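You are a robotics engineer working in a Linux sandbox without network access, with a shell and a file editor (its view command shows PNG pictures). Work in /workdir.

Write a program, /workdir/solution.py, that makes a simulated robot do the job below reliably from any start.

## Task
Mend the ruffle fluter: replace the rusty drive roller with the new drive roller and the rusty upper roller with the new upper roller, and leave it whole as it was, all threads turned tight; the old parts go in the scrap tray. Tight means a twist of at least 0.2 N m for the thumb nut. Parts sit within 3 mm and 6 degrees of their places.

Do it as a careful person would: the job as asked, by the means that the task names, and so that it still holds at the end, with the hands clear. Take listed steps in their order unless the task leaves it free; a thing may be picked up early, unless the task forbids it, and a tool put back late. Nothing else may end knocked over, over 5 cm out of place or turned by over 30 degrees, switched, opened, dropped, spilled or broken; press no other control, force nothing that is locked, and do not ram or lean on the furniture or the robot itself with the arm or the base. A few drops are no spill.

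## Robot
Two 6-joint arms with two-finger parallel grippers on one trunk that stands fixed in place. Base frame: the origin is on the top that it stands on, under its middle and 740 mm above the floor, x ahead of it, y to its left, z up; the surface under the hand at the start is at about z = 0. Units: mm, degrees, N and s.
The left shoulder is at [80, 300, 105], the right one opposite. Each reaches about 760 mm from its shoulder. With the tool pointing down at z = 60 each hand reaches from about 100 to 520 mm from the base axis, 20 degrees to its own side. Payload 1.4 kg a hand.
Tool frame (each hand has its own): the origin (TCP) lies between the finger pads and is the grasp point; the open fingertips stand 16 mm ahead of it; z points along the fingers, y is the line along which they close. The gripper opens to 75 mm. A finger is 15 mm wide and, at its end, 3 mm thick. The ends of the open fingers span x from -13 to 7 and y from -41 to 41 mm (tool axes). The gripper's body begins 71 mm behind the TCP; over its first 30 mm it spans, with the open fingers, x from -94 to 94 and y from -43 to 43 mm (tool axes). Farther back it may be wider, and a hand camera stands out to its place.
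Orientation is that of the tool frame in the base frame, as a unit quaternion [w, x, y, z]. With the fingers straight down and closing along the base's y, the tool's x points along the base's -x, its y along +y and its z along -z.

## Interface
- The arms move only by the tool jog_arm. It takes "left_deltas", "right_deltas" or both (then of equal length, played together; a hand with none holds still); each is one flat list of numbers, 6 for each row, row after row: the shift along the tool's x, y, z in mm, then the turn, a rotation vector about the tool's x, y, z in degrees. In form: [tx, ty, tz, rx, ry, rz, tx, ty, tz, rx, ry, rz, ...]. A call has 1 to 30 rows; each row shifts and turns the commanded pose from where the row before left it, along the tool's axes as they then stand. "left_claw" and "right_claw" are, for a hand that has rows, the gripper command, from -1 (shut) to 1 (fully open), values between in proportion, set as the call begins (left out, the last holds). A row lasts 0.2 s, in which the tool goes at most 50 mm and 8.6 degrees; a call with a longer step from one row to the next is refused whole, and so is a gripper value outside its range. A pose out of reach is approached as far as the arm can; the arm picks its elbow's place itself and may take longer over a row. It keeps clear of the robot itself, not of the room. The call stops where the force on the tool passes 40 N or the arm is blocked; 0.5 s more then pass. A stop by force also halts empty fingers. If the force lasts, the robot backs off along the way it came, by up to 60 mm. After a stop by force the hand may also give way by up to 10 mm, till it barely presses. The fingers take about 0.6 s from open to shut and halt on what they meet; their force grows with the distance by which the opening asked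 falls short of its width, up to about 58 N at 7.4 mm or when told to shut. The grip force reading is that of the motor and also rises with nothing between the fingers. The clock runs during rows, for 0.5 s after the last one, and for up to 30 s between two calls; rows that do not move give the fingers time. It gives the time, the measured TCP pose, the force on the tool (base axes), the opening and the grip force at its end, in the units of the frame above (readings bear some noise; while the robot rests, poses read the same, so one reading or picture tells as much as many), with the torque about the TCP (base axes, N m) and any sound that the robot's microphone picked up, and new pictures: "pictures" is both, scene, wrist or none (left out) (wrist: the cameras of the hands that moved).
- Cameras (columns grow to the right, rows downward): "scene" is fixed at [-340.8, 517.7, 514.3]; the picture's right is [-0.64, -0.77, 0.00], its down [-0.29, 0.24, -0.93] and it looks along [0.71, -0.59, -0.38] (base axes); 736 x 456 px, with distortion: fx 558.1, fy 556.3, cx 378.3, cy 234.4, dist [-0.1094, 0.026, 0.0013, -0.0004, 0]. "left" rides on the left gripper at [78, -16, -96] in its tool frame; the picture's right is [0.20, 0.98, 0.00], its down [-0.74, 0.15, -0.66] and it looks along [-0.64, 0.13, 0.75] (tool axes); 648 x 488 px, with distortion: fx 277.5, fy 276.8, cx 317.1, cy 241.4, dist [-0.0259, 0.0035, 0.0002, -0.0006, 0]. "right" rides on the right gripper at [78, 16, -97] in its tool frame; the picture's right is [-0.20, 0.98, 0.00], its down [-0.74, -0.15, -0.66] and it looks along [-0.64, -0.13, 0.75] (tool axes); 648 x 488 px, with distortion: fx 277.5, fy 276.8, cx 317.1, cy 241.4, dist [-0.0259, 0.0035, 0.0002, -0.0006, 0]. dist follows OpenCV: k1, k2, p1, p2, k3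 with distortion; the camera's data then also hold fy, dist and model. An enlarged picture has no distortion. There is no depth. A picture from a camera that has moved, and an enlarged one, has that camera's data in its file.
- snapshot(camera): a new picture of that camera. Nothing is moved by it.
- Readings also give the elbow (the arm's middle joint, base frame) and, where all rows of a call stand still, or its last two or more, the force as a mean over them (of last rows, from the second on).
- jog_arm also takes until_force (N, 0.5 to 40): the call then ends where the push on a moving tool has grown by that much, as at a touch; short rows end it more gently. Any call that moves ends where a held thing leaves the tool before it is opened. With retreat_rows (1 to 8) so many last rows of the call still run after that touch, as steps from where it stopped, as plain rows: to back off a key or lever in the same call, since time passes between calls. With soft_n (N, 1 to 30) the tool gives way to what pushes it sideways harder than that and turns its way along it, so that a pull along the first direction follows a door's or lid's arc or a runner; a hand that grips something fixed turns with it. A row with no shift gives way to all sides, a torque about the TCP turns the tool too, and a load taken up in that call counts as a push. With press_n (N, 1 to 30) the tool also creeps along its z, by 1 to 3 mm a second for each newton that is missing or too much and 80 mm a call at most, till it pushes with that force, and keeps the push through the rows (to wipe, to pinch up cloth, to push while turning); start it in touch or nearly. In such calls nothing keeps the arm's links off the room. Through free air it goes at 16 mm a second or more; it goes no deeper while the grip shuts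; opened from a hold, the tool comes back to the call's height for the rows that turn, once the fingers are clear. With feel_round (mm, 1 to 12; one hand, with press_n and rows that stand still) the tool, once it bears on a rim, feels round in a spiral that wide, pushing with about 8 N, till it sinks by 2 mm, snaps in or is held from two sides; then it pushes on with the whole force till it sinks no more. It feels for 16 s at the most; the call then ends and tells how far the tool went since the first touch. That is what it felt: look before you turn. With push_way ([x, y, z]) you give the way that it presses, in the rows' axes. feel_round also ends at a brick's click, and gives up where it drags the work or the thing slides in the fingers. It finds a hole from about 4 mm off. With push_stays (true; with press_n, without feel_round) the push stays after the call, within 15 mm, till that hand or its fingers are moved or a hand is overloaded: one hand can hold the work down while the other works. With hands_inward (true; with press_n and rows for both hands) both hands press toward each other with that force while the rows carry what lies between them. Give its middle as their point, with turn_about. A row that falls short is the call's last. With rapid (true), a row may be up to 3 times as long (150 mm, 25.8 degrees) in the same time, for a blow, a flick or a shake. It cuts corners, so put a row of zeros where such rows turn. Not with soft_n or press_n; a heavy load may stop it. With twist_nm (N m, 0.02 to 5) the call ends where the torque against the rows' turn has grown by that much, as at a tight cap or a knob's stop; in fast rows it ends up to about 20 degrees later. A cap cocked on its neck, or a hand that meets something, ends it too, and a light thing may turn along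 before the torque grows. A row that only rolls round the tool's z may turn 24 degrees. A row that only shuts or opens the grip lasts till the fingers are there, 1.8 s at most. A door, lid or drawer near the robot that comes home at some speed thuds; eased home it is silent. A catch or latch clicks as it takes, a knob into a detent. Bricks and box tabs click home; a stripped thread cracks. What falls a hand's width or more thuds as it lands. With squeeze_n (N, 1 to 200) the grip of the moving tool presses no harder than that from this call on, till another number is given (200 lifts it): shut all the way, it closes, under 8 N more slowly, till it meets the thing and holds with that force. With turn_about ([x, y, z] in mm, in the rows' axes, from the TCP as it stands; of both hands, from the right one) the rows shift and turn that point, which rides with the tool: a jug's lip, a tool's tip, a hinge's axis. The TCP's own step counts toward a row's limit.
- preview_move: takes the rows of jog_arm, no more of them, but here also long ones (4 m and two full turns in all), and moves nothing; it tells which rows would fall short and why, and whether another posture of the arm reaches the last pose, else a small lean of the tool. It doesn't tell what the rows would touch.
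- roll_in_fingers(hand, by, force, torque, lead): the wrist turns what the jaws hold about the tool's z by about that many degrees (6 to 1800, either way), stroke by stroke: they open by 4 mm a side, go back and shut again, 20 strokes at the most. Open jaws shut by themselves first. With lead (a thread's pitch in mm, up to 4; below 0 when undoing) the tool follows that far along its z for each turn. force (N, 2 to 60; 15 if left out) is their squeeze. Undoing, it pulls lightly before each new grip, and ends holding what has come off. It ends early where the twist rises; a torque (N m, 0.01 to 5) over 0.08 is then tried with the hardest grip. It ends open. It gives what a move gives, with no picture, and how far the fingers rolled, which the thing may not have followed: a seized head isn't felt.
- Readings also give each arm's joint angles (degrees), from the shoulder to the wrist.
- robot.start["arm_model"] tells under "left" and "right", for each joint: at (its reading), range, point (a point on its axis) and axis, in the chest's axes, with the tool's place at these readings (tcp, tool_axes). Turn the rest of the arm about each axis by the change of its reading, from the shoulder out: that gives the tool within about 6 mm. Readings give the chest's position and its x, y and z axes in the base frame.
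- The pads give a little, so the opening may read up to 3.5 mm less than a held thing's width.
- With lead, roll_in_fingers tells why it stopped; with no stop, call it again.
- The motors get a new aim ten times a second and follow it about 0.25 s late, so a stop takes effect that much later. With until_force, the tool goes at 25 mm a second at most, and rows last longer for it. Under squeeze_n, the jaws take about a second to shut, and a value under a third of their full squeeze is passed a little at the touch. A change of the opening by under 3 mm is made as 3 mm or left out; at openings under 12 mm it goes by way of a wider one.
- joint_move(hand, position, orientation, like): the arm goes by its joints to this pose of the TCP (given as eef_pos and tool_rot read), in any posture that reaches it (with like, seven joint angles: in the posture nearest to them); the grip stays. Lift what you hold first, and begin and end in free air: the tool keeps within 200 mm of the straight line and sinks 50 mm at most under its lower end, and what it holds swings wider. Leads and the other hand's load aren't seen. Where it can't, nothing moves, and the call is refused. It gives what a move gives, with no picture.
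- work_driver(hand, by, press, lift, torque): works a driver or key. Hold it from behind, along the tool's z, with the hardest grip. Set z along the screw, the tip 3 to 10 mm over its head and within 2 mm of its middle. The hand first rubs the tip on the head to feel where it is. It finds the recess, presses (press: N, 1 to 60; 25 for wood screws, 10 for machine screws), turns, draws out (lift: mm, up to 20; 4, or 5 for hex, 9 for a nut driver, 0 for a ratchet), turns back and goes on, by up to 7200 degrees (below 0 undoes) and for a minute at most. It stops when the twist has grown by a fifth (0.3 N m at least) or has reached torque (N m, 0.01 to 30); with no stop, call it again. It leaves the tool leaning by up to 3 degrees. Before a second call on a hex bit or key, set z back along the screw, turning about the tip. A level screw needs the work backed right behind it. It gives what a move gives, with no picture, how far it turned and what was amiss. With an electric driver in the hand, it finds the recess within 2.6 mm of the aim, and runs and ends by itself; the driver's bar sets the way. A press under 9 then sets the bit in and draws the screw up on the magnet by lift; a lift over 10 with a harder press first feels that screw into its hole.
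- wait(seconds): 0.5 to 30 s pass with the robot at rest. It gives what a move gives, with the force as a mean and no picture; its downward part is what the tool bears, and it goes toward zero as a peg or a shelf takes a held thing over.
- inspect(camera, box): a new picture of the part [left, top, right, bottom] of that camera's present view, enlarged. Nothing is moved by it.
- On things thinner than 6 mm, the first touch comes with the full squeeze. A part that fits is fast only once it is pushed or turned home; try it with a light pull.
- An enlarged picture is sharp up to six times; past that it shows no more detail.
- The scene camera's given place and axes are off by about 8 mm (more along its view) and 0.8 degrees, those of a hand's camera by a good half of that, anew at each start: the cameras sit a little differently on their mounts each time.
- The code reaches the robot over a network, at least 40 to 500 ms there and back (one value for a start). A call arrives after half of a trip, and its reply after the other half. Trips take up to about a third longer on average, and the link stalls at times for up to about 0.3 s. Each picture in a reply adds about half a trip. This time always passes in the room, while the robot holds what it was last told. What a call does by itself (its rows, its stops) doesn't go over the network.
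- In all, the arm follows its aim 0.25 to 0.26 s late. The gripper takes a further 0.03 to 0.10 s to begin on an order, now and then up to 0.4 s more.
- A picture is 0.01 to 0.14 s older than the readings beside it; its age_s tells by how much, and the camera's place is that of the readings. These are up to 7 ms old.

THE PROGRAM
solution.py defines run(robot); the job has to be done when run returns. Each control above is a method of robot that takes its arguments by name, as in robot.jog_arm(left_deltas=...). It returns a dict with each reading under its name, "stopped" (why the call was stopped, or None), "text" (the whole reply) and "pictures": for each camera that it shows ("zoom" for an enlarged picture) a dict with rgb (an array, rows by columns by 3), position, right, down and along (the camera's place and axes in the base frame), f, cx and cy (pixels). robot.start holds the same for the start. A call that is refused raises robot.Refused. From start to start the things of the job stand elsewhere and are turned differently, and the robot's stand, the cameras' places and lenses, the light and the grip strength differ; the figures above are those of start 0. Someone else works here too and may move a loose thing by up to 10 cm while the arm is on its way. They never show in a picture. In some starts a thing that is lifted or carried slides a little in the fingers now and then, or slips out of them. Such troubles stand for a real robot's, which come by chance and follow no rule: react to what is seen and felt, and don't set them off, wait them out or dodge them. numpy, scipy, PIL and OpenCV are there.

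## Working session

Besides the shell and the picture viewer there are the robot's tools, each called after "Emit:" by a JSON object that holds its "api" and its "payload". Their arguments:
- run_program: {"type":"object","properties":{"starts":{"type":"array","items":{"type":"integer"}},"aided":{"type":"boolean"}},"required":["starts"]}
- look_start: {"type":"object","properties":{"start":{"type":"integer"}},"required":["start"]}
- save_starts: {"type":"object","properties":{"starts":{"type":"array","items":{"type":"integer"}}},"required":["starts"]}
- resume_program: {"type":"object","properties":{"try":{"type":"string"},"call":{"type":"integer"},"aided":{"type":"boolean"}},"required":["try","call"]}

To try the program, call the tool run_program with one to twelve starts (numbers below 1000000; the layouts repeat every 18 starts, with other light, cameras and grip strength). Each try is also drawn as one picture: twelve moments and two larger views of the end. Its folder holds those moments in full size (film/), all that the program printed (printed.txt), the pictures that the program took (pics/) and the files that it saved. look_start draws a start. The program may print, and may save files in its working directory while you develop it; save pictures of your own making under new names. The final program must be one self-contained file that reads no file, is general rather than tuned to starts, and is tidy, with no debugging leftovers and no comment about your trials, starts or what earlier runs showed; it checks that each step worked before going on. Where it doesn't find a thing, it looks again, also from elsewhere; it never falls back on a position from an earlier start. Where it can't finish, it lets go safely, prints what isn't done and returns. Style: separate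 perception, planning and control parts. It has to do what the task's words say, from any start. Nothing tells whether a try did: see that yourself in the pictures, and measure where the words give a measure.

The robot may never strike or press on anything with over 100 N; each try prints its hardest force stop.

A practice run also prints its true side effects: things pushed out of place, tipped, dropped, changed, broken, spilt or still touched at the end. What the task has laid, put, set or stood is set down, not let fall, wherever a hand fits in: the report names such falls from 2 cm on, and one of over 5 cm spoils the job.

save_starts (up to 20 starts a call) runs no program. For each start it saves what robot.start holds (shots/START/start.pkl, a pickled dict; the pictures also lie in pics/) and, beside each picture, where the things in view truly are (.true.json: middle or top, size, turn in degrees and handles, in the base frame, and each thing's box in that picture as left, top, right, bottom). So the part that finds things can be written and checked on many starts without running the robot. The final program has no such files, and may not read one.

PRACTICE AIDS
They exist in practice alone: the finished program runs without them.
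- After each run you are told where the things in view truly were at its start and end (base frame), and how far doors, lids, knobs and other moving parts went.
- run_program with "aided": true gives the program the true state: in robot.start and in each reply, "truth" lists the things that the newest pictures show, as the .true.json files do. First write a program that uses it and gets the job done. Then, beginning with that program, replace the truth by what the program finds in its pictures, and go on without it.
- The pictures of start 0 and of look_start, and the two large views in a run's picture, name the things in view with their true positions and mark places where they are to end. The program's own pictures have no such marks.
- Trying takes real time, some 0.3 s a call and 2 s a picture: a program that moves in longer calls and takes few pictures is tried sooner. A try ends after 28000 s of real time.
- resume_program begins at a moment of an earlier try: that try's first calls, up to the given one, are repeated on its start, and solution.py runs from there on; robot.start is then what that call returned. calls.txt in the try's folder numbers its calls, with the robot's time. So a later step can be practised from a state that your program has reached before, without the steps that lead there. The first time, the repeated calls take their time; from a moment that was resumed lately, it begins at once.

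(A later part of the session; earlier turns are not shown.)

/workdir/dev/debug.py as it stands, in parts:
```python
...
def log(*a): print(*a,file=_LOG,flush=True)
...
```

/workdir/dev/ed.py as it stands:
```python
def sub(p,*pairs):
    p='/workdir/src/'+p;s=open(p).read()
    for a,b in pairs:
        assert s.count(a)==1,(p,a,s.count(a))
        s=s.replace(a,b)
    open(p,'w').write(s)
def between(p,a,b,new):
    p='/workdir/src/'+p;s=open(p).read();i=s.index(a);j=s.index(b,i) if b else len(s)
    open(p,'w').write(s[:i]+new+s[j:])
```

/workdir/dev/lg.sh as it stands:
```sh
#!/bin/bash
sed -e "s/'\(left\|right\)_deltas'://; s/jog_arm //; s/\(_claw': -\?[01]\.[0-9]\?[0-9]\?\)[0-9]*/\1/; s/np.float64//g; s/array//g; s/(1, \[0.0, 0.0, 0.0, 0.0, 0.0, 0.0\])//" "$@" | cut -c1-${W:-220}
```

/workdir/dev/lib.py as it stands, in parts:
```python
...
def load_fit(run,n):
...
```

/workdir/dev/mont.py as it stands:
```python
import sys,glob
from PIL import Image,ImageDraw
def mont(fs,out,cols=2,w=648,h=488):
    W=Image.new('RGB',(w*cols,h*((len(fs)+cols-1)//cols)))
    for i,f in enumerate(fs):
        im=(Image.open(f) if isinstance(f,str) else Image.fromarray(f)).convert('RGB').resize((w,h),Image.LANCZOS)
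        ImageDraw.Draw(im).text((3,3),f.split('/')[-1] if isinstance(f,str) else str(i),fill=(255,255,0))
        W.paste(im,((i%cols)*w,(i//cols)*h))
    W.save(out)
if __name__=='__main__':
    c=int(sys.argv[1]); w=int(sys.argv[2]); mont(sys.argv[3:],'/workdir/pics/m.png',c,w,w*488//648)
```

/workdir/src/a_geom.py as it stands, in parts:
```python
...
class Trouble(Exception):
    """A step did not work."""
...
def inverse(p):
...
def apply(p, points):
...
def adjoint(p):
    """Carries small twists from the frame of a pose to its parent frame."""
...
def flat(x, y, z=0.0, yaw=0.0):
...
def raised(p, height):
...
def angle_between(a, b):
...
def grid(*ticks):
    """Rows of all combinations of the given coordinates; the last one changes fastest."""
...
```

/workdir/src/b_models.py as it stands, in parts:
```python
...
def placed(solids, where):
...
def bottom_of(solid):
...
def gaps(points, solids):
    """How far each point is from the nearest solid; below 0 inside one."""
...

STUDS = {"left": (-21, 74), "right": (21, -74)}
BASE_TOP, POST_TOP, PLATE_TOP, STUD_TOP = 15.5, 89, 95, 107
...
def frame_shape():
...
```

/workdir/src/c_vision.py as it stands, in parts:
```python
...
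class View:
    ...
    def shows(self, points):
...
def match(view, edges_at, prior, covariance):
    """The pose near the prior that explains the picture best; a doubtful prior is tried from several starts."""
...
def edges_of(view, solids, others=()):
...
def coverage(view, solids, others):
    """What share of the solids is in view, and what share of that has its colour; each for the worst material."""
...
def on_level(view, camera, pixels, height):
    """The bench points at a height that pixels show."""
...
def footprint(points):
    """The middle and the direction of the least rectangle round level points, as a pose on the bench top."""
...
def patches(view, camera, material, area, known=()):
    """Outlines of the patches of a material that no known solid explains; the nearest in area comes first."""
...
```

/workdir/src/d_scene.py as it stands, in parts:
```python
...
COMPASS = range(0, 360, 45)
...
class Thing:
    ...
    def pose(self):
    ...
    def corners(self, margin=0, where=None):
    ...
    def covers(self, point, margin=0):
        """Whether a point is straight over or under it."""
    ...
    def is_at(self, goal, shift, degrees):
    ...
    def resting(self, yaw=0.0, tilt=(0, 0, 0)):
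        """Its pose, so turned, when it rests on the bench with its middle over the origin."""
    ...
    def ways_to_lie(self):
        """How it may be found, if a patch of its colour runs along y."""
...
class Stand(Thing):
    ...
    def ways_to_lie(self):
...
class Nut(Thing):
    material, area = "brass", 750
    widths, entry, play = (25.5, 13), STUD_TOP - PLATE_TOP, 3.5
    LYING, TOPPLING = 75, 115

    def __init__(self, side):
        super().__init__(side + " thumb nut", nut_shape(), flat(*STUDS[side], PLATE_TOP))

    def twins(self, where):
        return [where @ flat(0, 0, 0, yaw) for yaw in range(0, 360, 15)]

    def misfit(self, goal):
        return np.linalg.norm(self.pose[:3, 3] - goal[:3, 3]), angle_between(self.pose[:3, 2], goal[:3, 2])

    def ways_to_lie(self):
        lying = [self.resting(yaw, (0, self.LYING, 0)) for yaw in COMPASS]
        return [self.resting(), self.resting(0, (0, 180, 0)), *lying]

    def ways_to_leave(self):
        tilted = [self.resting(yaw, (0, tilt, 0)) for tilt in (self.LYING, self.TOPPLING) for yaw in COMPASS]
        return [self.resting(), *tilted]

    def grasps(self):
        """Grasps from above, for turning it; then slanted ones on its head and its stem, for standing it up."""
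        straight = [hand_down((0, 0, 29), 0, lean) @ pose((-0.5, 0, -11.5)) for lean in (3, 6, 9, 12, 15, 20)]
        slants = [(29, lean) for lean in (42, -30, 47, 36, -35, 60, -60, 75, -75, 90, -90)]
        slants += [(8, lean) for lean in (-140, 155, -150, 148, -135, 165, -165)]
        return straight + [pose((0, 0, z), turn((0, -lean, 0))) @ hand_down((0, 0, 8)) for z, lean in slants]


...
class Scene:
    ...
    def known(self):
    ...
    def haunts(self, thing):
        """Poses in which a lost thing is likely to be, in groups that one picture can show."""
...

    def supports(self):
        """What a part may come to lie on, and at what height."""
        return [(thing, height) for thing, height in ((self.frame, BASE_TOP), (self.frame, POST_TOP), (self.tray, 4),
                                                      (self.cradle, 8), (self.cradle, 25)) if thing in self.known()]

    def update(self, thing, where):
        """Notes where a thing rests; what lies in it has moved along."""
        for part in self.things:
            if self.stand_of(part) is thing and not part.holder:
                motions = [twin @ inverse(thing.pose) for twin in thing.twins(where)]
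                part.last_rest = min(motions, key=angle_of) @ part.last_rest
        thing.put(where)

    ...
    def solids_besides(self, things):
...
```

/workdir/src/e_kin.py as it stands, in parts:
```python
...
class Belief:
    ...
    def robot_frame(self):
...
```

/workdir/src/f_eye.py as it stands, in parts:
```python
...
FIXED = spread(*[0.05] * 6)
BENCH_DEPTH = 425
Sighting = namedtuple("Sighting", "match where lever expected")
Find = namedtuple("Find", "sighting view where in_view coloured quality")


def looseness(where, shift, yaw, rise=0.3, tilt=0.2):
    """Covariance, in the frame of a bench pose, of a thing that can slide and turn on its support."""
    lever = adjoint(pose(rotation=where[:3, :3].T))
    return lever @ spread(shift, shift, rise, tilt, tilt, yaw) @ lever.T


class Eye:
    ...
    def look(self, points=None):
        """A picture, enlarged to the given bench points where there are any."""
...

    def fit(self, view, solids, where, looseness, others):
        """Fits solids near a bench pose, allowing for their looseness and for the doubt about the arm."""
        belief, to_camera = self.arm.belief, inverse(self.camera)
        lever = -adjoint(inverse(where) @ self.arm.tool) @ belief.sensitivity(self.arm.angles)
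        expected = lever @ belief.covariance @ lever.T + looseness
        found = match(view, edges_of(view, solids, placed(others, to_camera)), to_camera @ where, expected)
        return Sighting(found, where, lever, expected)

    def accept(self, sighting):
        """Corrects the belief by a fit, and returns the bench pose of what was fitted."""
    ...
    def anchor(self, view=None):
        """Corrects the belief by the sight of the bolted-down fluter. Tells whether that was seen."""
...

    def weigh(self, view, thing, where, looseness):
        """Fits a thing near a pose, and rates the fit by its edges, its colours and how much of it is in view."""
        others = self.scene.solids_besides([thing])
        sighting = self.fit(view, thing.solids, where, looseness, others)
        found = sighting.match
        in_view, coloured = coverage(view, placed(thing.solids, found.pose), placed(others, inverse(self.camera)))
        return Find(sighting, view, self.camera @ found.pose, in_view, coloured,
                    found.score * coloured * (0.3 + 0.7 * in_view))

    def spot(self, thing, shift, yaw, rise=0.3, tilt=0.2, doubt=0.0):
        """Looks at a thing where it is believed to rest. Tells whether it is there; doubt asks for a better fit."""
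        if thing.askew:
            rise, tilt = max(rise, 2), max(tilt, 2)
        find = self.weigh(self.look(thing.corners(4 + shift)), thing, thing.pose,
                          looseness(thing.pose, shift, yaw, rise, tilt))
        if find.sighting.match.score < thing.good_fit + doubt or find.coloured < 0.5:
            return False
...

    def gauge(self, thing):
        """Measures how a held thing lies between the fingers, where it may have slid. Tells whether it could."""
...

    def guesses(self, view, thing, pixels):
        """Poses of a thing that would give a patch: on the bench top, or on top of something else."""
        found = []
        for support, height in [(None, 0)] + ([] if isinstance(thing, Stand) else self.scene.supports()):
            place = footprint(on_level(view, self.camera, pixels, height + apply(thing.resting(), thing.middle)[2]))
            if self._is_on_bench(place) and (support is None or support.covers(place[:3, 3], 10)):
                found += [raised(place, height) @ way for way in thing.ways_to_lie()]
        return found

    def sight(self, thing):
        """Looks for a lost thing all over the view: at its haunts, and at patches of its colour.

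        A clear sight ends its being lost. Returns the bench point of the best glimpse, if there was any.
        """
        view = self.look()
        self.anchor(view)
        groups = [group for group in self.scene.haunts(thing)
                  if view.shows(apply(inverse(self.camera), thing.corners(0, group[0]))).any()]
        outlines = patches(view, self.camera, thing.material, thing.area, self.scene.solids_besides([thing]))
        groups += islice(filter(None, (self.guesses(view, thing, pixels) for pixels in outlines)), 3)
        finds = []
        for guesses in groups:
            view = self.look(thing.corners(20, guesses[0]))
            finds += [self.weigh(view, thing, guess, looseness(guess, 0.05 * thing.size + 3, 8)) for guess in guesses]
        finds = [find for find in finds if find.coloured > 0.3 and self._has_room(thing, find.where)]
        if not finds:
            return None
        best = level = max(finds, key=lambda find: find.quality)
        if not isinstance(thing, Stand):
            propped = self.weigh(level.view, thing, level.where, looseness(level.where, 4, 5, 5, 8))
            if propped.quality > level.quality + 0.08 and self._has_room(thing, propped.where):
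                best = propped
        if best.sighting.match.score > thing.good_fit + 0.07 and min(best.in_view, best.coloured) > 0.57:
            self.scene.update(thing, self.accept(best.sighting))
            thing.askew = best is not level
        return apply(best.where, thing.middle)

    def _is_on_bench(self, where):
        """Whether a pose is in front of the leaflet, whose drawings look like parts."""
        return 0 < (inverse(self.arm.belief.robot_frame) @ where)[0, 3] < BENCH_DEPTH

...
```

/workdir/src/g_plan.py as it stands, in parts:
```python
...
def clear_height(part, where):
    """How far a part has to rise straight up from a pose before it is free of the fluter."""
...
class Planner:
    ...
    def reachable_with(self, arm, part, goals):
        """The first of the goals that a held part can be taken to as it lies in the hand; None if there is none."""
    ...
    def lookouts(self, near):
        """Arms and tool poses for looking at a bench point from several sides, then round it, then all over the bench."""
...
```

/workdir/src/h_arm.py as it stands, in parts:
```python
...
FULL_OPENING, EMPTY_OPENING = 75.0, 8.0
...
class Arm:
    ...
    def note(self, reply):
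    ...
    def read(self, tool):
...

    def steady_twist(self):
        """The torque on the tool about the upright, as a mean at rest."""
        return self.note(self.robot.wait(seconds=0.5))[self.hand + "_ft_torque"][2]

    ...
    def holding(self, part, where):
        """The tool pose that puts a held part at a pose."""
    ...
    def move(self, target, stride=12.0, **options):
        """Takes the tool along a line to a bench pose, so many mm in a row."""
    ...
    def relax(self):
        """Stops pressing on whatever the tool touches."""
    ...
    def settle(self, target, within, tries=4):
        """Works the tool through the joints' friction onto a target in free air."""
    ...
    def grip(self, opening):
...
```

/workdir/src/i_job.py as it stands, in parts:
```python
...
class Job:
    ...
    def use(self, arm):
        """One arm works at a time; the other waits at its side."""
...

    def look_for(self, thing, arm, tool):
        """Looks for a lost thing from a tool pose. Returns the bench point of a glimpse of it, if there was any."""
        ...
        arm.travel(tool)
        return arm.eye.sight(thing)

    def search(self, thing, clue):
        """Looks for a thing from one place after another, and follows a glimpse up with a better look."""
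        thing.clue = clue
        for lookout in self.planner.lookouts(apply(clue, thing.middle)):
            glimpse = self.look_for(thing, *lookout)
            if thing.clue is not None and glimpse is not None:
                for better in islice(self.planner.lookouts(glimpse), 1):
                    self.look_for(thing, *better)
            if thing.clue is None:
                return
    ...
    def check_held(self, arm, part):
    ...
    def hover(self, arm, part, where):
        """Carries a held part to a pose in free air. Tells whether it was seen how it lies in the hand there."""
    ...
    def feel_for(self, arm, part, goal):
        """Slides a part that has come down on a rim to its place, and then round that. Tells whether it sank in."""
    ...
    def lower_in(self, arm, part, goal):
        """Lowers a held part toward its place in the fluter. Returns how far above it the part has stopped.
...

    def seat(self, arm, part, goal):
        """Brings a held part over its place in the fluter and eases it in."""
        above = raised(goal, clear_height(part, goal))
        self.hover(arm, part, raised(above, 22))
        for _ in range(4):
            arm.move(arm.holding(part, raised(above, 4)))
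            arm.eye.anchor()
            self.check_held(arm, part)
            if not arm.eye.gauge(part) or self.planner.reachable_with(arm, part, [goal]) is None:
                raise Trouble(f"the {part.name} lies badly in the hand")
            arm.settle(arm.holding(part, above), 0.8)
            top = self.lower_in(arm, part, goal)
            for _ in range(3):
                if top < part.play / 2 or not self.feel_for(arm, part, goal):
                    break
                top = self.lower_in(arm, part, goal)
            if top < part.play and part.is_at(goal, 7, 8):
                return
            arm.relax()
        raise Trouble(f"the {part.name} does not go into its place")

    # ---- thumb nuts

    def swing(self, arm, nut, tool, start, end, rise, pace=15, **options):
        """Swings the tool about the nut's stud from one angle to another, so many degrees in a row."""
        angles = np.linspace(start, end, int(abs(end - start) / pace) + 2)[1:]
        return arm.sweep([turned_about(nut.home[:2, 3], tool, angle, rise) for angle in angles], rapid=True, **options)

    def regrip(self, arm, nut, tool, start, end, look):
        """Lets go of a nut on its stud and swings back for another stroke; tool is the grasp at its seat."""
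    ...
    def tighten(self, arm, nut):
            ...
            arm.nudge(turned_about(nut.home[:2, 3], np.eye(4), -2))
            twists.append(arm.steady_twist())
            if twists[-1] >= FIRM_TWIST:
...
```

```bash
cd /workdir && grep -n "= \(gauge\|spot\).*nut False" runs/02[5-7]_*/log.txt | cut -c6-150 | head -24; W=150 dev/lg.sh runs/027_start39/log.txt | sed -n '196,204p;603,622p'
```

```text
025_start19/log.txt:96:  = spot left thumb nut False [-21.0, 74.0, 97.0, -0.0, 0.0, 0.0]  err[0.0, 0.0, 0.0] tilt0 
025_start19/log.txt:803:  = gauge right thumb nut False [19.4, -73.1, 135.2, 0.3, -0.5, -15.0]  err[-3.8, 3.8, 0.2] tilt7 grip [3.0, 7.6, 43.0, 6
025_start19/log.txt:808:  = gauge right thumb nut False [24.0, -72.8, 116.3, 0.1, -0.1, -15.2]  err[-3.0, 4.2, 0.3] tilt7 grip [3.0, 7.6, 43.0, 6
025_start19/log.txt:820:  = gauge right thumb nut False [-96.4, -118.7, 24.7, 0.2, -0.1, -0.1]  err[-4.5, 3.2, 0.7] tilt6 grip [3.0, 7.6, 43.0, 6
025_start19/log.txt:851:  = gauge right thumb nut False [20.7, -71.3, 136.2, 0.3, -0.6, 0.3]  err[0.6, -3.3, -0.8] tilt1 grip [3.3, -3.8, 38.7, 4
025_start19/log.txt:856:  = gauge right thumb nut False [23.1, -74.1, 112.9, -0.3, 0.1, 0.3]  err[1.1, -3.0, -0.1] tilt1 grip [3.3, -3.8, 38.7, 4
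025_start19/log.txt:868:  = gauge right thumb nut False [-95.0, -119.8, 28.1, 0.2, -0.1, -0.4]  err[1.0, -3.8, -0.9] tilt0 grip [3.3, -3.8, 38.7,
025_start19/log.txt:1162:  = spot right thumb nut False [21.0, -74.0, 100.7, 0.0, 0.0, 0.7]  err[42.0, -148.0, 5.7] tilt0 
025_start19/log.txt:1236:  = spot right thumb nut False [-137.0, 88.2, 24.4, 50.2, 121.9, 82.2]  err[5.1, -1.6, 7.0] tilt75 
025_start21/log.txt:848:  = gauge right thumb nut False [16.8, -71.8, 105.4, -0.4, 2.5, 0.0]  err[-3.5, 2.3, 3.4] tilt0 grip [4.9, 3.2, 37.8, 45.
025_start21/log.txt:860:  = gauge right thumb nut False [-112.8, -111.5, 26.6, -0.3, -1.2, 45.4]  err[-4.1, -0.5, 3.6] tilt4 grip [4.9, 3.2, 37.8
025_start21/log.txt:895:  = gauge right thumb nut False [21.3, -72.4, 127.0, 0.9, 0.8, 30.7]  err[-2.4, 3.4, -2.0] tilt16 grip [5.5, 7.0, 41.5, -
025_start21/log.txt:900:  = gauge right thumb nut False [20.9, -74.2, 112.3, 0.2, 1.1, 29.8]  err[-1.8, 3.8, 0.3] tilt15 grip [5.5, 7.0, 41.5, -1
025_start21/log.txt:912:  = gauge right thumb nut False [-110.2, -108.1, 26.0, -0.1, 0.1, 44.9]  err[-2.2, 4.0, 1.0] tilt14 grip [5.5, 7.0, 41.5,
025_start21/log.txt:973:  = spot right thumb nut False [21.0, -74.0, 99.6, 0.0, 0.0, 15.0]  err[0.0, 0.0, -0.4] tilt0 
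025_start22/log.txt:780:  = spot right thumb nut False [21.0, -74.0, 96.2, -0.0, -0.0, 0.1]  err[-0.0, 0.0, -1.8] tilt0 
025_start25/log.txt:834:  = spot right thumb nut False [21.0, -73.9, 95.4, -0.0, 0.0, 15.1]  err[0.0, 0.1, -0.6] tilt0 
025_start28/log.txt:724:  = spot right thumb nut False [-149.2, -181.8, 0.0, 0.0, -0.0, 30.0]  err[-36.2, -65.8, 0.0] tilt180 
025_start30/log.txt:768:  = spot right thumb nut False [21.0, -74.0, 97.1, 0.0, 0.0, -29.9]  err[0.0, 0.0, -2.9] tilt0 
025_start34/log.txt:678:  = spot right thumb nut False [-91.4, -72.1, 0.0, 0.0, -0.0, 45.0]  err[21.6, -51.1, 0.0] tilt180 
025_start34/log.txt:739:  = gauge right thumb nut False [-114.1, -18.3, 59.7, 58.4, -169.2, -0.3]  err[-8.4, 1.6, 25.7] tilt180 grip [6.7, 5.0, -
027_start34/log.txt:201:  = spot left thumb nut False [-21.0, 74.0, 101.0, -0.0, 0.0, 0.0]  err[-7.0, 12.0, -0.0] tilt41 
027_start34/log.txt:297:  = spot left thumb nut False [-12.6, 53.3, 101.0, -0.0, 0.0, -0.0]  err[1.5, -8.7, -0.0] tilt41 
027_start34/log.txt:395:  = spot left thumb nut False [-18.3, 59.9, 95.7, 43.6, 65.8, -56.8]  err[2.1, -17.2, -17.9] tilt41 
>>>>> pulls_off left
  #129 t286.2 { (2, [-0.5, -4.4, -9.9, -0.7, 0.0, 0.0])} -> p[282.7, 15.6, 161.4] F[-5.3, 4.9, -4.3] M[-0.13, -0.01, -0.02] op24.6 g56.0  
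>>>> lift left left thumb nut
  #130 t287.4 { (2, [-0.8, -8.1, -15.2, 2.0, 0.0, -0.1])} -> p[287.2, 10.0, 176.3] F[-5.8, 6.7, -5.7] M[-0.11, -0.03, 0.0] op24.6 g55.9  
>>> set_down left left thumb nut [-190.0, 170.0, 0.0, 0.0, 0.0, -30.0]
>>>> hover left left thumb nut [-190.0, 170.0, 25.0, 0.0, 0.0, -30.0]
  #131 t290.4 { (30, [199.3, 80.0, 23.2, 11.6, 5.7, 120.9])} -> p[197.4, 36.1, 194.0] F[0.0, 0.6, -1.8] M[-0.02, -0.04, 0.09] op0.0 g43.4 stopped in r
!! hover a part slipped from the left hand call 131
>> free_hand
  fit133 score 0.80 n230 f418 d[ 0.3 -0.1  0.4 -0.  -0.4  0.1] sd[0.1 0.1 0.3 0.2 0.3 0.1] 0.7s
  = spot yoke True [0.3, -0.1, 89.4, -0.0, -0.4, 0.1]  err[-0.8, -0.1, 0.4] tilt0 
CHECKPOINT 10 call 375
>> screw_on left thumb nut
>>> pick left thumb nut ([-21.0, 74.0, 95.0, 0.0, 0.0, 0.0])
>>>> reach_for left thumb nut ([-21.0, 74.0, 95.0, 0.0, 0.0, 0.0])
  = transfer (right,[-5.7, 1.5, 34.5, 17.4, 132.1, -7.6],[-120.0, 100.0, 0.0, 0.0, -0.0, 90.0],False)
  #376 t732.8 {'right_claw': 0.21,  } -> p[309.2, -34.8, 163.4] F[-2.3, -2.2, -2.6] M[0.05, -0.04, -0.03] op45.4 g0.0  
  #377 t736.4 { (13, [-39.5, 109.0, 77.7, 12.6, 27.1, -9.3])} -> p[238.9, -34.2, 66.3] F[-0.5, 0.1, 1.8] M[-0.09, -0.05, 0.07] op45.4 g0.0  
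  fit134 score 0.86 n64 f1174 d[-0.5 -0.6 -0.6  0.8  0.5 -0.1] sd[1.8 0.6 0.4 0.9 1.2 2.1] 1.2s
  = spot left thumb nut True [-56.6, -34.3, 6.3, -65.1, 50.5, 88.5]  err[0.4, -1.5, 0.4] tilt74 
  #379 t739.0 { (4, [-17.0, 14.0, 41.4, -0.2, 0.7, 0.2])} -> p[238.5, -32.0, 27.4] F[-0.9, 3.5, 7.6] M[-0.06, -0.05, 0.1] op45.4 g0.4  
  fit135 score 0.86 n78 f1081 d[ 0.3  0.5  0.9 -0.1  0.3 -0.1] sd[1.3 0.6 0.3 0.7 1.  1.9] 0.4s
  = spot left thumb nut True [-57.2, -33.7, 6.3, -65.5, 50.6, 88.3]  err[-0.2, -1.0, 0.3] tilt74 
  #381 t740.7 { (1, [-2.5, 2.7, 5.5, -0.3, 0.7, -0.1])} -> p[238.4, -31.5, 26.6] F[-1.1, 1.7, 7.9] M[-0.02, -0.02, 0.1] op45.4 g0.2  
  #382 t741.9 { (1, [-0.0, 2.0, 6.7, -0.6, 0.9, -0.1])} -> p[237.8, -31.6, 25.8] F[-4.1, -0.3, 11.4] M[0.1, -0.12, 0.12] op45.4 g0.1  
  #383 t742.9 { (1, [-1.4, 3.0, 6.7, -1.1, 0.3, -0.3])} -> p[237.7, -31.3, 25.0] F[-4.7, -0.6, 13.2] M[0.07, -0.18, 0.08] op45.4 g0.0  
  #384 t743.9 { (1, [-0.9, 2.6, 6.0, -0.9, 0.1, -0.1])} -> p[237.7, -31.2, 24.5] F[-5.5, 2.0, 16.8] M[0.1, -0.27, 0.1] op45.4 g0.2  
!! reach_for the right hand does not get to the left thumb nut call 384
>> free_hand
```

```bash
cd /workdir/dev && cat > t31.py <<'EOF'
from lib import *
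import time
nut=Nut('left');S=Scene();base=frame_shape()[0].pose
for n in (61,70,101):
    v,solids,others,prior,cov,found=load_fit('027_start34',n)
    to_cam=others[0].pose@inverse(base);cam=inverse(to_cam)
    px=patches(v,cam,'brass',750)[0]
    for height in (89,):
        place=footprint(on_level(v,cam,px,height+17));res=[];t=time.time()
        for way in nut.ways_to_lie():
            g=raised(place,height)@way
            m=match(v,edges_of(v,solids,others),to_cam@g,looseness(g,6,15,10,15)+np.eye(6)*.01)
            iv,co=coverage(v,placed(solids,m.pose),others);w=cam@m.pose
            res.append((round(m.score*co*(.3+.7*iv),2),round(m.score,2),round(iv,2),round(co,2),apply(w,nut.middle).round(0).tolist(),round(angle_between(w[:3,2],np.eye(3)[2]))))
        print(n,height,round(time.time()-t,1));[print('  ',*r) for r in sorted(res,reverse=True)[:4]]
EOF
python3 t31.py
```

```text
61 89 3.8
   0.68 0.73 0.96 0.95 [-11.0, 59.0, 111.0] 74
   0.4 0.56 0.6 0.99 [0.0, 63.0, 97.0] 83
   0.4 0.46 0.97 0.88 [-11.0, 57.0, 109.0] 4
   0.37 0.47 0.74 0.96 [-5.0, 59.0, 109.0] 178
70 89 3.9
   0.69 0.7 1.0 0.99 [-0.0, 62.0, 118.0] 60
   0.64 0.68 1.0 0.94 [-4.0, 67.0, 118.0] 64
   0.64 0.67 0.99 0.96 [-1.0, 56.0, 119.0] 56
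   0.62 0.63 0.98 1.0 [-7.0, 69.0, 108.0] 37
101 89 3.8
   0.83 0.84 0.98 1.0 [-11.0, 65.0, 114.0] 39
   0.63 0.65 1.0 0.96 [-0.0, 65.0, 118.0] 65
   0.58 0.58 0.99 1.0 [-1.0, 58.0, 119.0] 58
   0.57 0.6 0.99 0.95 [-3.0, 71.0, 115.0] 63
```

```bash
cd /workdir/dev && cat > t31.py <<'EOF'
from lib import *
import time
nut=Nut('left');S=Scene();base=frame_shape()[0].pose
for n in (61,70,101,111):
    v,solids,others,prior,cov,found=load_fit('027_start34',n)
    to_cam=others[0].pose@inverse(base);cam=inverse(to_cam)
    px=patches(v,cam,'brass',750)[0]
    def weigh(g,*l):
        c=g@pose(nut.middle);A=adjoint(pose(nut.middle))
        m=match(v,edges_of(v,solids,others),to_cam@g,A@looseness(c,*l)@A.T+np.eye(6)*.01)
        iv,co=coverage(v,placed(solids,m.pose),others);w=cam@m.pose
        return (round(m.score*co*(.3+.7*iv),2),round(m.score,2),round(iv,2),round(co,2),apply(w,nut.middle).round(0).tolist(),round(angle_between(w[:3,2],np.eye(3)[2]))),w
    place=footprint(on_level(v,cam,px,89+17));t=time.time()
    res=[weigh(raised(place,89)@way,5,8) for way in nut.ways_to_lie()]
    res.sort(key=lambda r:r[0],reverse=True);print(n,*res[0][0])
    for r in res[:3]:
        out=[]
        for k in range(4):
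            r=weigh(r[1],5,15,8,15);out.append((r[0][0],r[0][-1]))
        print('   ',out,r[0][4])
    print(round(time.time()-t,1))
EOF
python3 t31.py | sed 's/np.float64//g'
```

```text
61 0.51 0.69 0.73 0.93 [-7.0, 50.0, 100.0] 75
    [((0.51), 71), ((0.56), 71), ((0.57), 71), ((0.6), 71)] [-8.0, 51.0, 101.0]
    [((0.53), 2), ((0.53), 2), ((0.53), 2), ((0.5), 2)] [-7.0, 53.0, 103.0]
    [((0.34), 180), ((0.41), 176), ((0.36), 171), ((0.36), 169)] [-7.0, 61.0, 115.0]
8.9
70 0.43 0.47 0.95 0.94 [-6.0, 62.0, 106.0] 0
    [((0.67), 12), ((0.7), 16), ((0.73), 18), ((0.88), 33)] [-8.0, 57.0, 119.0]
    [((0.54), 106), ((0.56), 108), ((0.54), 110), ((0.55), 110)] [-8.0, 70.0, 108.0]
    [((0.54), 60), ((0.55), 60), ((0.55), 60), ((0.55), 60)] [8.0, 70.0, 106.0]
8.8
101 0.35 0.38 0.94 0.95 [-6.0, 63.0, 106.0] 0
    [((0.61), 15), ((0.71), 18), ((0.87), 35), ((0.91), 39)] [-8.0, 57.0, 122.0]
    [((0.53), 106), ((0.53), 108), ((0.57), 109), ((0.53), 109)] [-8.0, 71.0, 108.0]
    [((0.43), 64), ((0.49), 64), ((0.5), 56), ((0.43), 46)] [10.0, 80.0, 96.0]
8.6
111 0.35 0.38 0.94 0.95 [-6.0, 63.0, 106.0] 0
    [((0.61), 15), ((0.71), 18), ((0.87), 35), ((0.91), 39)] [-8.0, 57.0, 122.0]
    [((0.53), 106), ((0.53), 108), ((0.57), 109), ((0.53), 109)] [-8.0, 71.0, 108.0]
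    [((0.43), 64), ((0.49), 64), ((0.5), 56), ((0.43), 46)] [10.0, 80.0, 96.0]
8.2
```

```bash
cd /workdir && cat > dev/t32.py <<'EOF'
import glob,re
for f in sorted(glob.glob('/workdir/runs/02[3-7]_*/log.txt')):
    L=open(f).read().split('\n')
    for i,l in enumerate(L):
        if l.startswith('>>> seat') and 'roller' in l:
            j=i+1;ev=[];err=''
            while not L[j].startswith(('>>> ','>> ','!!')) and j<len(L)-1:
                if '= gauge' in L[j] and not any('f' in e for e in ev): err=re.search(r'err(\[.*?\])',L[j]);err=err[1] if err else ''
                if 'feel_for' in L[j]: 
                    m=re.search(r'p\[.*?, (.*?), (.*?)\].*M\[(.*?),',L[j-1]);ev.append(f'f(y{m[1]} z{m[2]} M{m[3]})')
                j+=1
            if ev: print(f[14:25],l.split()[4],err,*ev[:3],len(ev),L[j][:6])
EOF
python3 dev/t32.py
```

```text
025_start20 upper [-1.0, -0.1, 2.6] f(y-99.5 z109.7 M0.3) 1 >>> le
025_start23 drive [0.7, 1.0, 0.1] f(y-36.6 z68.4 M0.21) 1 >>> le
025_start23 upper [-1.1, 0.1, 3.3] f(y-36.6 z92.2 M-0.13) f(y-36.4 z90.5 M-0.23) f(y-37.3 z89.5 M-0.24) 3 >>> le
025_start24 drive [0.3, 0.1, 0.1] f(y3.1 z90.8 M0.11) f(y3.2 z81.3 M0.09) f(y3.5 z72.8 M0.14) 3 >>> le
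027_start38 upper [-0.7, -0.0, 2.6] f(y-96.4 z109.6 M0.18) 1 >>> le
027_start39 drive [0.2, 0.2, -0.8] f(y-57.6 z111.7 M0.29) f(y-60.3 z105.6 M0.13) 2 >>> le
027_start41 drive [-0.4, -1.5, 1.5] f(y-31.5 z105.3 M0.27) f(y-31.7 z100.7 M0.41) f(y-32.2 z99.9 M0.41) 6 !! sea
027_start41 upper [-0.1, -1.9, 2.1] f(y-31.9 z108.3 M0.27) f(y-34.8 z88.2 M0.34) 2 >>> le
027_start42 drive [0.3, -0.0, -0.7] f(y3.9 z102.4 M0.46) f(y3.8 z99.6 M0.47) f(y3.5 z96.2 M0.42) 6 !! sea
```

```bash
cd /workdir && cat > dev/t32.py <<'EOF'
import glob,re,numpy as np
R={'drive':[],'upper':[]}
for f in sorted(glob.glob('/workdir/runs/02[5-7]_*/log.txt')):
    L=open(f).read().split('\n')
    for i,l in enumerate(L):
        if l.startswith('>>> seat') and 'roller' in l:
            j=i+1;g=None;ys=[];low=False
            while not L[j].startswith(('>>> ','>> ','!!','>>>> feel')) and j<len(L)-1:
                m=re.search(r'= gauge.*?\[(.*?)\].*err(\[.*?\])',L[j])
                if m: g=(eval(m[1])[1],eval(m[2])[1]);y0=y
                m=re.search(r'-> p\[.*?, (.*?), (.*?)\]',L[j])
                if m:
                    y=float(m[1])
                    if low: ys.append(y)
                if 'lower_in' in L[j]: low=True;ys.append(y)
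                j+=1
            if g and len(ys)>2: R[l.split()[4]].append((g[1],g[0]+ys[0]-y0,ys[1]-ys[0],ys[2]-ys[0],'feel' in L[j]))
for k,v in R.items(): v=np.array(v);print(k,len(v),v.mean(0).round(2),v.std(0).round(2));print(v[v[:,4]>0].round(1))
EOF
python3 dev/t32.py
```

```text
drive 13 [ 0.41  0.75  0.06 -0.22  0.23] [0.84 0.55 1.01 0.71 0.42]
[[ 0.2  1.3  2.5  1.   1. ]
 [-1.5  0.7  0.6  0.2  1. ]
 [-0.   2.2  0.3  0.3  1. ]]
upper 9 [-0.3   0.39 -0.18 -0.14  0.  ] [0.7  0.61 1.25 1.01 0.  ]
[]
```

```bash
cd /workdir && rm -rf src_v4 && cp -r src src_v4 && cd dev && python3 - <<'EOF'
from ed import *
sub('b_models.py',('''STUDS = {''','''def overlap(solids, others):
    """How deep solids reach into the bench top or into others; thin ones, such as studs, are passed over."""
    bulky = [other for other in others if other.half.min() > 3.5]
    depths = [-bottom_of(solid) for solid in solids]
    for solid in solids:
        radius = solid.half.min()
        core = (solid.half - radius) * (not solid.round, not solid.round, 1)
        depths.append(radius - gaps(apply(solid.pose, grid(*np.linspace(-core, core, 5).T)), bulky).min())
    return max(depths)


STUDS = {'''))
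sub('d_scene.py',
('''    LYING, TOPPLING = 75, 115''','''    LEANING, LYING, TOPPLING = 38, 75, 115'''),
('''        lying = [self.resting(yaw, (0, self.LYING, 0)) for yaw in COMPASS]
        return [self.resting(), self.resting(0, (0, 180, 0)), *lying]

    def ways_to_leave(self):
        tilted = [self.resting(yaw, (0, tilt, 0)) for tilt in (self.LYING, self.TOPPLING) for yaw in COMPASS]
        return [self.resting(), *tilted]
''','''        return [self.resting(), self.resting(0, (0, 180, 0)), *self._tilted(self.LYING, self.LEANING)]

    def ways_to_leave(self):
        return [self.resting(), *self._tilted(self.LYING, self.TOPPLING)]

    def _tilted(self, *tilts):
        return [self.resting(yaw, (0, tilt, 0)) for tilt in tilts for yaw in COMPASS]
'''))
between('d_scene.py','    def supports(self):','    def update(','''    def supports(self, part):
        """What a part may come to lie on, and how high above the foot of that."""
        levels = ((self.frame, BASE_TOP), (self.frame, POST_TOP), (self.yoke, 14), (self.tray, 4), (self.cradle, 8),
                  (self.cradle, 25))
        return [(thing, height) for thing, height in levels if thing in self.known() and thing.size > 0.7 * part.size]

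''')
sub('f_eye.py',
('''def looseness(where, shift, yaw, rise=0.3, tilt=0.2):
    """Covariance, in the frame of a bench pose, of a thing that can slide and turn on its support."""
    lever = adjoint(pose(rotation=where[:3, :3].T))''','''def looseness(thing, where, shift, yaw, rise=0.3, tilt=0.2):
    """Covariance, in the frame of a thing at a bench pose, of its sliding and turning on its support."""
    lever = adjoint(pose(thing.middle, where[:3, :3].T))'''),
('def fit(self, view, solids, where, looseness, others):','def fit(self, view, solids, where, covariance, others):'),
('allowing for their looseness and for','allowing for the covariance of that and for'),
('lever.T + looseness\n','lever.T + covariance\n'),
('def weigh(self, view, thing, where, looseness):','def weigh(self, view, thing, where, *leeway):'),
('sighting = self.fit(view, thing.solids, where, looseness, others)','sighting = self.fit(view, thing.solids, where, looseness(thing, where, *leeway), others)'),
('''max(rise, 2), max(tilt, 2)
        find = self.weigh(self.look(thing.corners(4 + shift)), thing, thing.pose,
                          looseness(thing.pose, shift, yaw, rise, tilt))''','''max(rise, 3), max(tilt, 4)
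        find = self.weigh(self.look(thing.corners(4 + shift)), thing, thing.pose, shift, yaw, rise, tilt)'''))
between('f_eye.py','    def guesses(',None,'''    def guesses(self, view, thing, pixels):
        """Poses of a thing that would give a patch: on the bench top, or on top of something else."""
        supports = [] if isinstance(thing, Stand) else self.scene.supports(thing)
        found = []
        for support, height in [(None, 0)] + supports:
            height += support.pose[2, 3] if support else 0
            place = footprint(on_level(view, self.camera, pixels, height + apply(thing.resting(), thing.middle)[2]))
            if support:
                likely = support.covers(place[:3, 3], 10)
            else:
                likely = not any(other.covers(place[:3, 3], -20) for other, _ in supports)
            if likely and self._is_on_bench(place):
                found += [raised(place, height) @ way for way in thing.ways_to_lie()]
        return found

    def sight(self, thing, doubt):
        """Looks for a lost thing all over the view: at its haunts, and at patches of its colour.

        A clear sight ends its being lost. Returns the bench point of the best glimpse, if there was any.
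        """
        view = self.look()
        self.anchor(view)
        groups = [group for group in self.scene.haunts(thing)
                  if view.shows(apply(inverse(self.camera), thing.corners(0, group[0]))).any()]
        outlines = patches(view, self.camera, thing.material, thing.area, self.scene.solids_besides([thing]))
        groups += islice(filter(None, (self.guesses(view, thing, pixels) for pixels in outlines)), 3)
        finds = []
        for guesses in groups:
            view = self.look(thing.corners(20, guesses[0]))
            finds += [self.weigh(view, thing, guess, 0.05 * thing.size + 3, 8) for guess in guesses]
            finds = sorted((find for find in finds if find.coloured > 0.3 and self._has_room(thing, find.where)),
                           key=lambda find: -find.quality)
            if finds and finds[0].quality > SURE_FIND:
                break
        if not finds:
            return None
        best = finds[0]
        if best.quality < SURE_FIND and not isinstance(thing, Stand):
            propped = max((self._propped(thing, find) for find in finds[:3]), key=lambda find: find.quality)
            if propped.quality > best.quality + 0.08:
                best = propped
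        if best.sighting.match.score > thing.good_fit + doubt and min(best.in_view, best.coloured) > 0.57:
            self.scene.update(thing, self.accept(best.sighting))
            thing.askew = best is not finds[0]
        return apply(best.where, thing.middle)

    def _propped(self, thing, find):
        """A find, bettered by letting the thing rise and tilt."""
        for _ in range(4):
            freer = self.weigh(find.view, thing, find.where, 4, 8, 6, 600 / thing.size)
            if freer.quality < find.quality + 0.01 or not self._has_room(thing, freer.where):
                break
            find = freer
        return find

    def _is_on_bench(self, where):
        """Whether a pose is in front of the leaflet, whose drawings look like parts."""
        return 0 < (inverse(self.arm.belief.robot_frame) @ where)[0, 3] < BENCH_DEPTH

    def _has_room(self, thing, where):
        """Whether a thing so placed is neither sunk in the bench top nor in something else."""
        others = [] if isinstance(thing, Stand) else self.scene.solids_besides([thing])
        return overlap(placed(thing.solids, where), others) < 5.5
''')
sub('f_eye.py',('BENCH_DEPTH = 425\n','BENCH_DEPTH = 425\nSURE_FIND = 0.78\n'))
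sub('h_arm.py',('''    def steady_twist(self):
        """The torque on the tool about the upright, as a mean at rest."""
        return self.note(self.robot.wait(seconds=0.5))[self.hand + "_ft_torque"][2]''','''    def steady_torque(self):
        """The torque on the tool in the bench's axes, as a mean at rest."""
        return self.belief.robot_frame[:3, :3] @ self.note(self.robot.wait(seconds=0.5))[self.hand + "_ft_torque"]'''))
sub('i_job.py',('arm.steady_twist()','arm.steady_torque()[2]'),
('def look_for(self, thing, arm, tool):','def look_for(self, thing, arm, tool, doubt):'),
('arm.eye.sight(thing)','arm.eye.sight(thing, doubt)'),
('''follows a glimpse up with a better look."""
        thing.clue = clue
        for lookout in self.planner.lookouts(apply(clue, thing.middle)):
            glimpse = self.look_for(thing, *lookout)''','''follows a glimpse up with a better look.

        At first only a very good fit is trusted.
        """
        thing.clue = clue
        for count, lookout in enumerate(self.planner.lookouts(apply(clue, thing.middle))):
            doubt = max(0.07, 0.2 - 0.04 * count)
            glimpse = self.look_for(thing, *lookout, doubt)'''),
('self.look_for(thing, *better)','self.look_for(thing, *better, doubt)'))
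between('i_job.py','    def seat(','    # ---- thumb nuts','''    def seat(self, arm, part, goal):
        """Brings a held part over its place in the fluter and eases it in.

        Where a roller comes down on a post, the torque tells with which end, and the next try is aimed away from that.
        """
        above = raised(goal, clear_height(part, goal))
        self.hover(arm, part, raised(above, 22))
        aside = np.eye(4)
        for _ in range(5):
            arm.move(arm.holding(part, aside @ raised(above, 4)))
            arm.eye.anchor()
            self.check_held(arm, part)
            if not arm.eye.gauge(part) or self.planner.reachable_with(arm, part, [goal]) is None:
                raise Trouble(f"the {part.name} lies badly in the hand")
            arm.settle(arm.holding(part, aside @ above), 0.8, 6)
            top = self.lower_in(arm, part, aside @ goal)
            if isinstance(part, Roller) and top > part.entry - 8:
                aside = flat(0, -0.8 * np.sign(arm.steady_torque()[0] - 0.05)) @ aside
            else:
                for _ in range(3):
                    if top < part.play / 2 or not self.feel_for(arm, part, goal):
                        break
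                    top = self.lower_in(arm, part, goal)
            if top < part.play and part.is_at(goal, 7, 8):
                return
            arm.relax()
        raise Trouble(f"the {part.name} does not go into its place")

''')
EOF
cd .. && dev/mk.sh - && cat dev/x6.py | head -40
```

```text
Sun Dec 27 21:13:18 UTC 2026
def run(robot):
    R=Spy(robot);job=Job(R);_JOB[0]=job;S=job.scene
    job.insist(job.find_fluter)
    job.search(S.cradle,(0,280));a=job.search(S.cradle,S.cradle.centre);a.eye.sort_out_cradle()
    rng=np.random.default_rng(int(abs(robot.start['left_eef_pos'][2])*1000))
    for part,xy in((S.new_upper,(-110,rng.uniform(-60,20))),(S.new_drive,(rng.uniform(-60,0),rng.uniform(90,200)))):
        plan=job.pick(part,[part.resting()]if 0 else [flat(-120,60)@part.ways_to_lie()[0]]);arm=plan.arm
        arm.travel(arm.leaned(flat(*xy,0,rng.uniform(-30,30))@pose((0,0,175-arm.tool[2,3]))@flat(*-arm.tool[:2,3])@arm.tool))
        arm.grip(60);R.wait(seconds=3);part.lose();log('DROPPED',part.name,[t for t in R.truth if t['name']==part.name])
        for k,(arm,tool) in enumerate(job.planner.lookouts(xy)):
            if k in(0,1,2,3,4):
                job.use(arm);arm.grip(75);arm.travel(tool);v=arm.eye.look();arm.eye.anchor(v)
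                _os.makedirs('views',exist_ok=True)
                _pk.dump(dict(rgb=v.rgb,f=v.focal,c=v.centre,free=v.free,camera=arm.eye.camera,origin=_origin(job),truth=R.truth,known=[tuple(s) for s in S.solids(S.known())]),open(f'views/{R.n:04d}.pkl','wb'))
```

```bash
cd /workdir/dev && python3 - <<'EOF'
from ed import *
sub('d_scene.py',('def supports(self, part):','def supports(self):'),(' and thing.size > 0.7 * part.size]',']'))
sub('f_eye.py',('self.scene.supports(thing)','self.scene.supports()'))
EOF
cat > x7.py <<'EOF'

# ---- fault injection: (step index, kind, argument)
def _claim():
    for i in range(100):
        try: _os.close(_os.open(f'/workdir/dev/claims/{i}',_os.O_CREAT|_os.O_EXCL));return i
        except FileExistsError: pass
_FAULTS=PLAN[_claim()%len(PLAN)];log('FAULTS',_FAULTS)
_ARMED=[None];_STEP=[-1];_FAULTS=list(_FAULTS)
_insist=Job.insist
def insist(self,step):
    _STEP[0]+=1
    for f in [f for f in _FAULTS if f[0]==_STEP[0] and f[1]=='move']:
        _FAULTS.remove(f);th=getattr(self.scene,f[2]);log('!! INJECT',f)
        self.scene.update(th,flat(*f[3][:2])@th.pose@flat(0,0,0,f[3][2]))
    return _insist(self,step)
Job.insist=insist
_hover=Job.hover
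def hover(self,arm,part,where):
    for f in [f for f in _FAULTS if f[0]==_STEP[0] and f[1]=='drop'][:1]:
        _FAULTS.remove(f);self.use(arm);_ARMED[0]=f[2]
    return _hover(self,arm,part,where)
Job.hover=hover
_follow=Arm.follow
def follow(self,path,**k):
    if _ARMED[0] is None: return _follow(self,path,**k)
    n=int(round(_ARMED[0]*len(path)));log('!! INJECT drop',_ARMED[0],n,len(path));_ARMED[0]=None
    if n: _follow(self,path[:n],**k)
    self.grip(min(75,self.opening+22));self.robot.wait(seconds=1.5);self.grip(0)
    return 'slipped' if self.opening<EMPTY_OPENING else _follow(self,path[n:] or path[-1:],**k)
Arm.follow=follow
EOF
cat > plan1.py <<'EOF'
PLAN=[[(4,'drop',.55),(8,'drop',.6)],[(4,'drop',0),(7,'drop',0)],[(5,'drop',0),(9,'drop',.6)],[(6,'drop',.5),(10,'drop',1)],
[(7,'drop',.6),(11,'drop',.7)],[(8,'drop',1),(3,'drop',0)],[(9,'drop',1),(2,'drop',.1)],[(7,'drop',1),(5,'drop',.55)],
[(7,'move','cradle',(-50,-60,20)),(5,'move','tray',(50,-50,10)),(9,'move','yoke',(-30,80,25))],[(6,'drop',0),(8,'drop',0)],
[(7,'move','new_drive',(-80,-40,20)),(8,'drop',.8),(6,'move','tray',(-60,50,-10))],[(6,'drop',.25),(11,'drop',1)]]
EOF
cat plan1.py x7.py > x8.py; rm -rf claims; mkdir claims; cd ..; EXP=x8.py dev/mk.sh -; cd dev; python3 t11.py | grep -c "L\|VIA\|FAIL"
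```

```text
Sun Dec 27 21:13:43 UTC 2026
0
```

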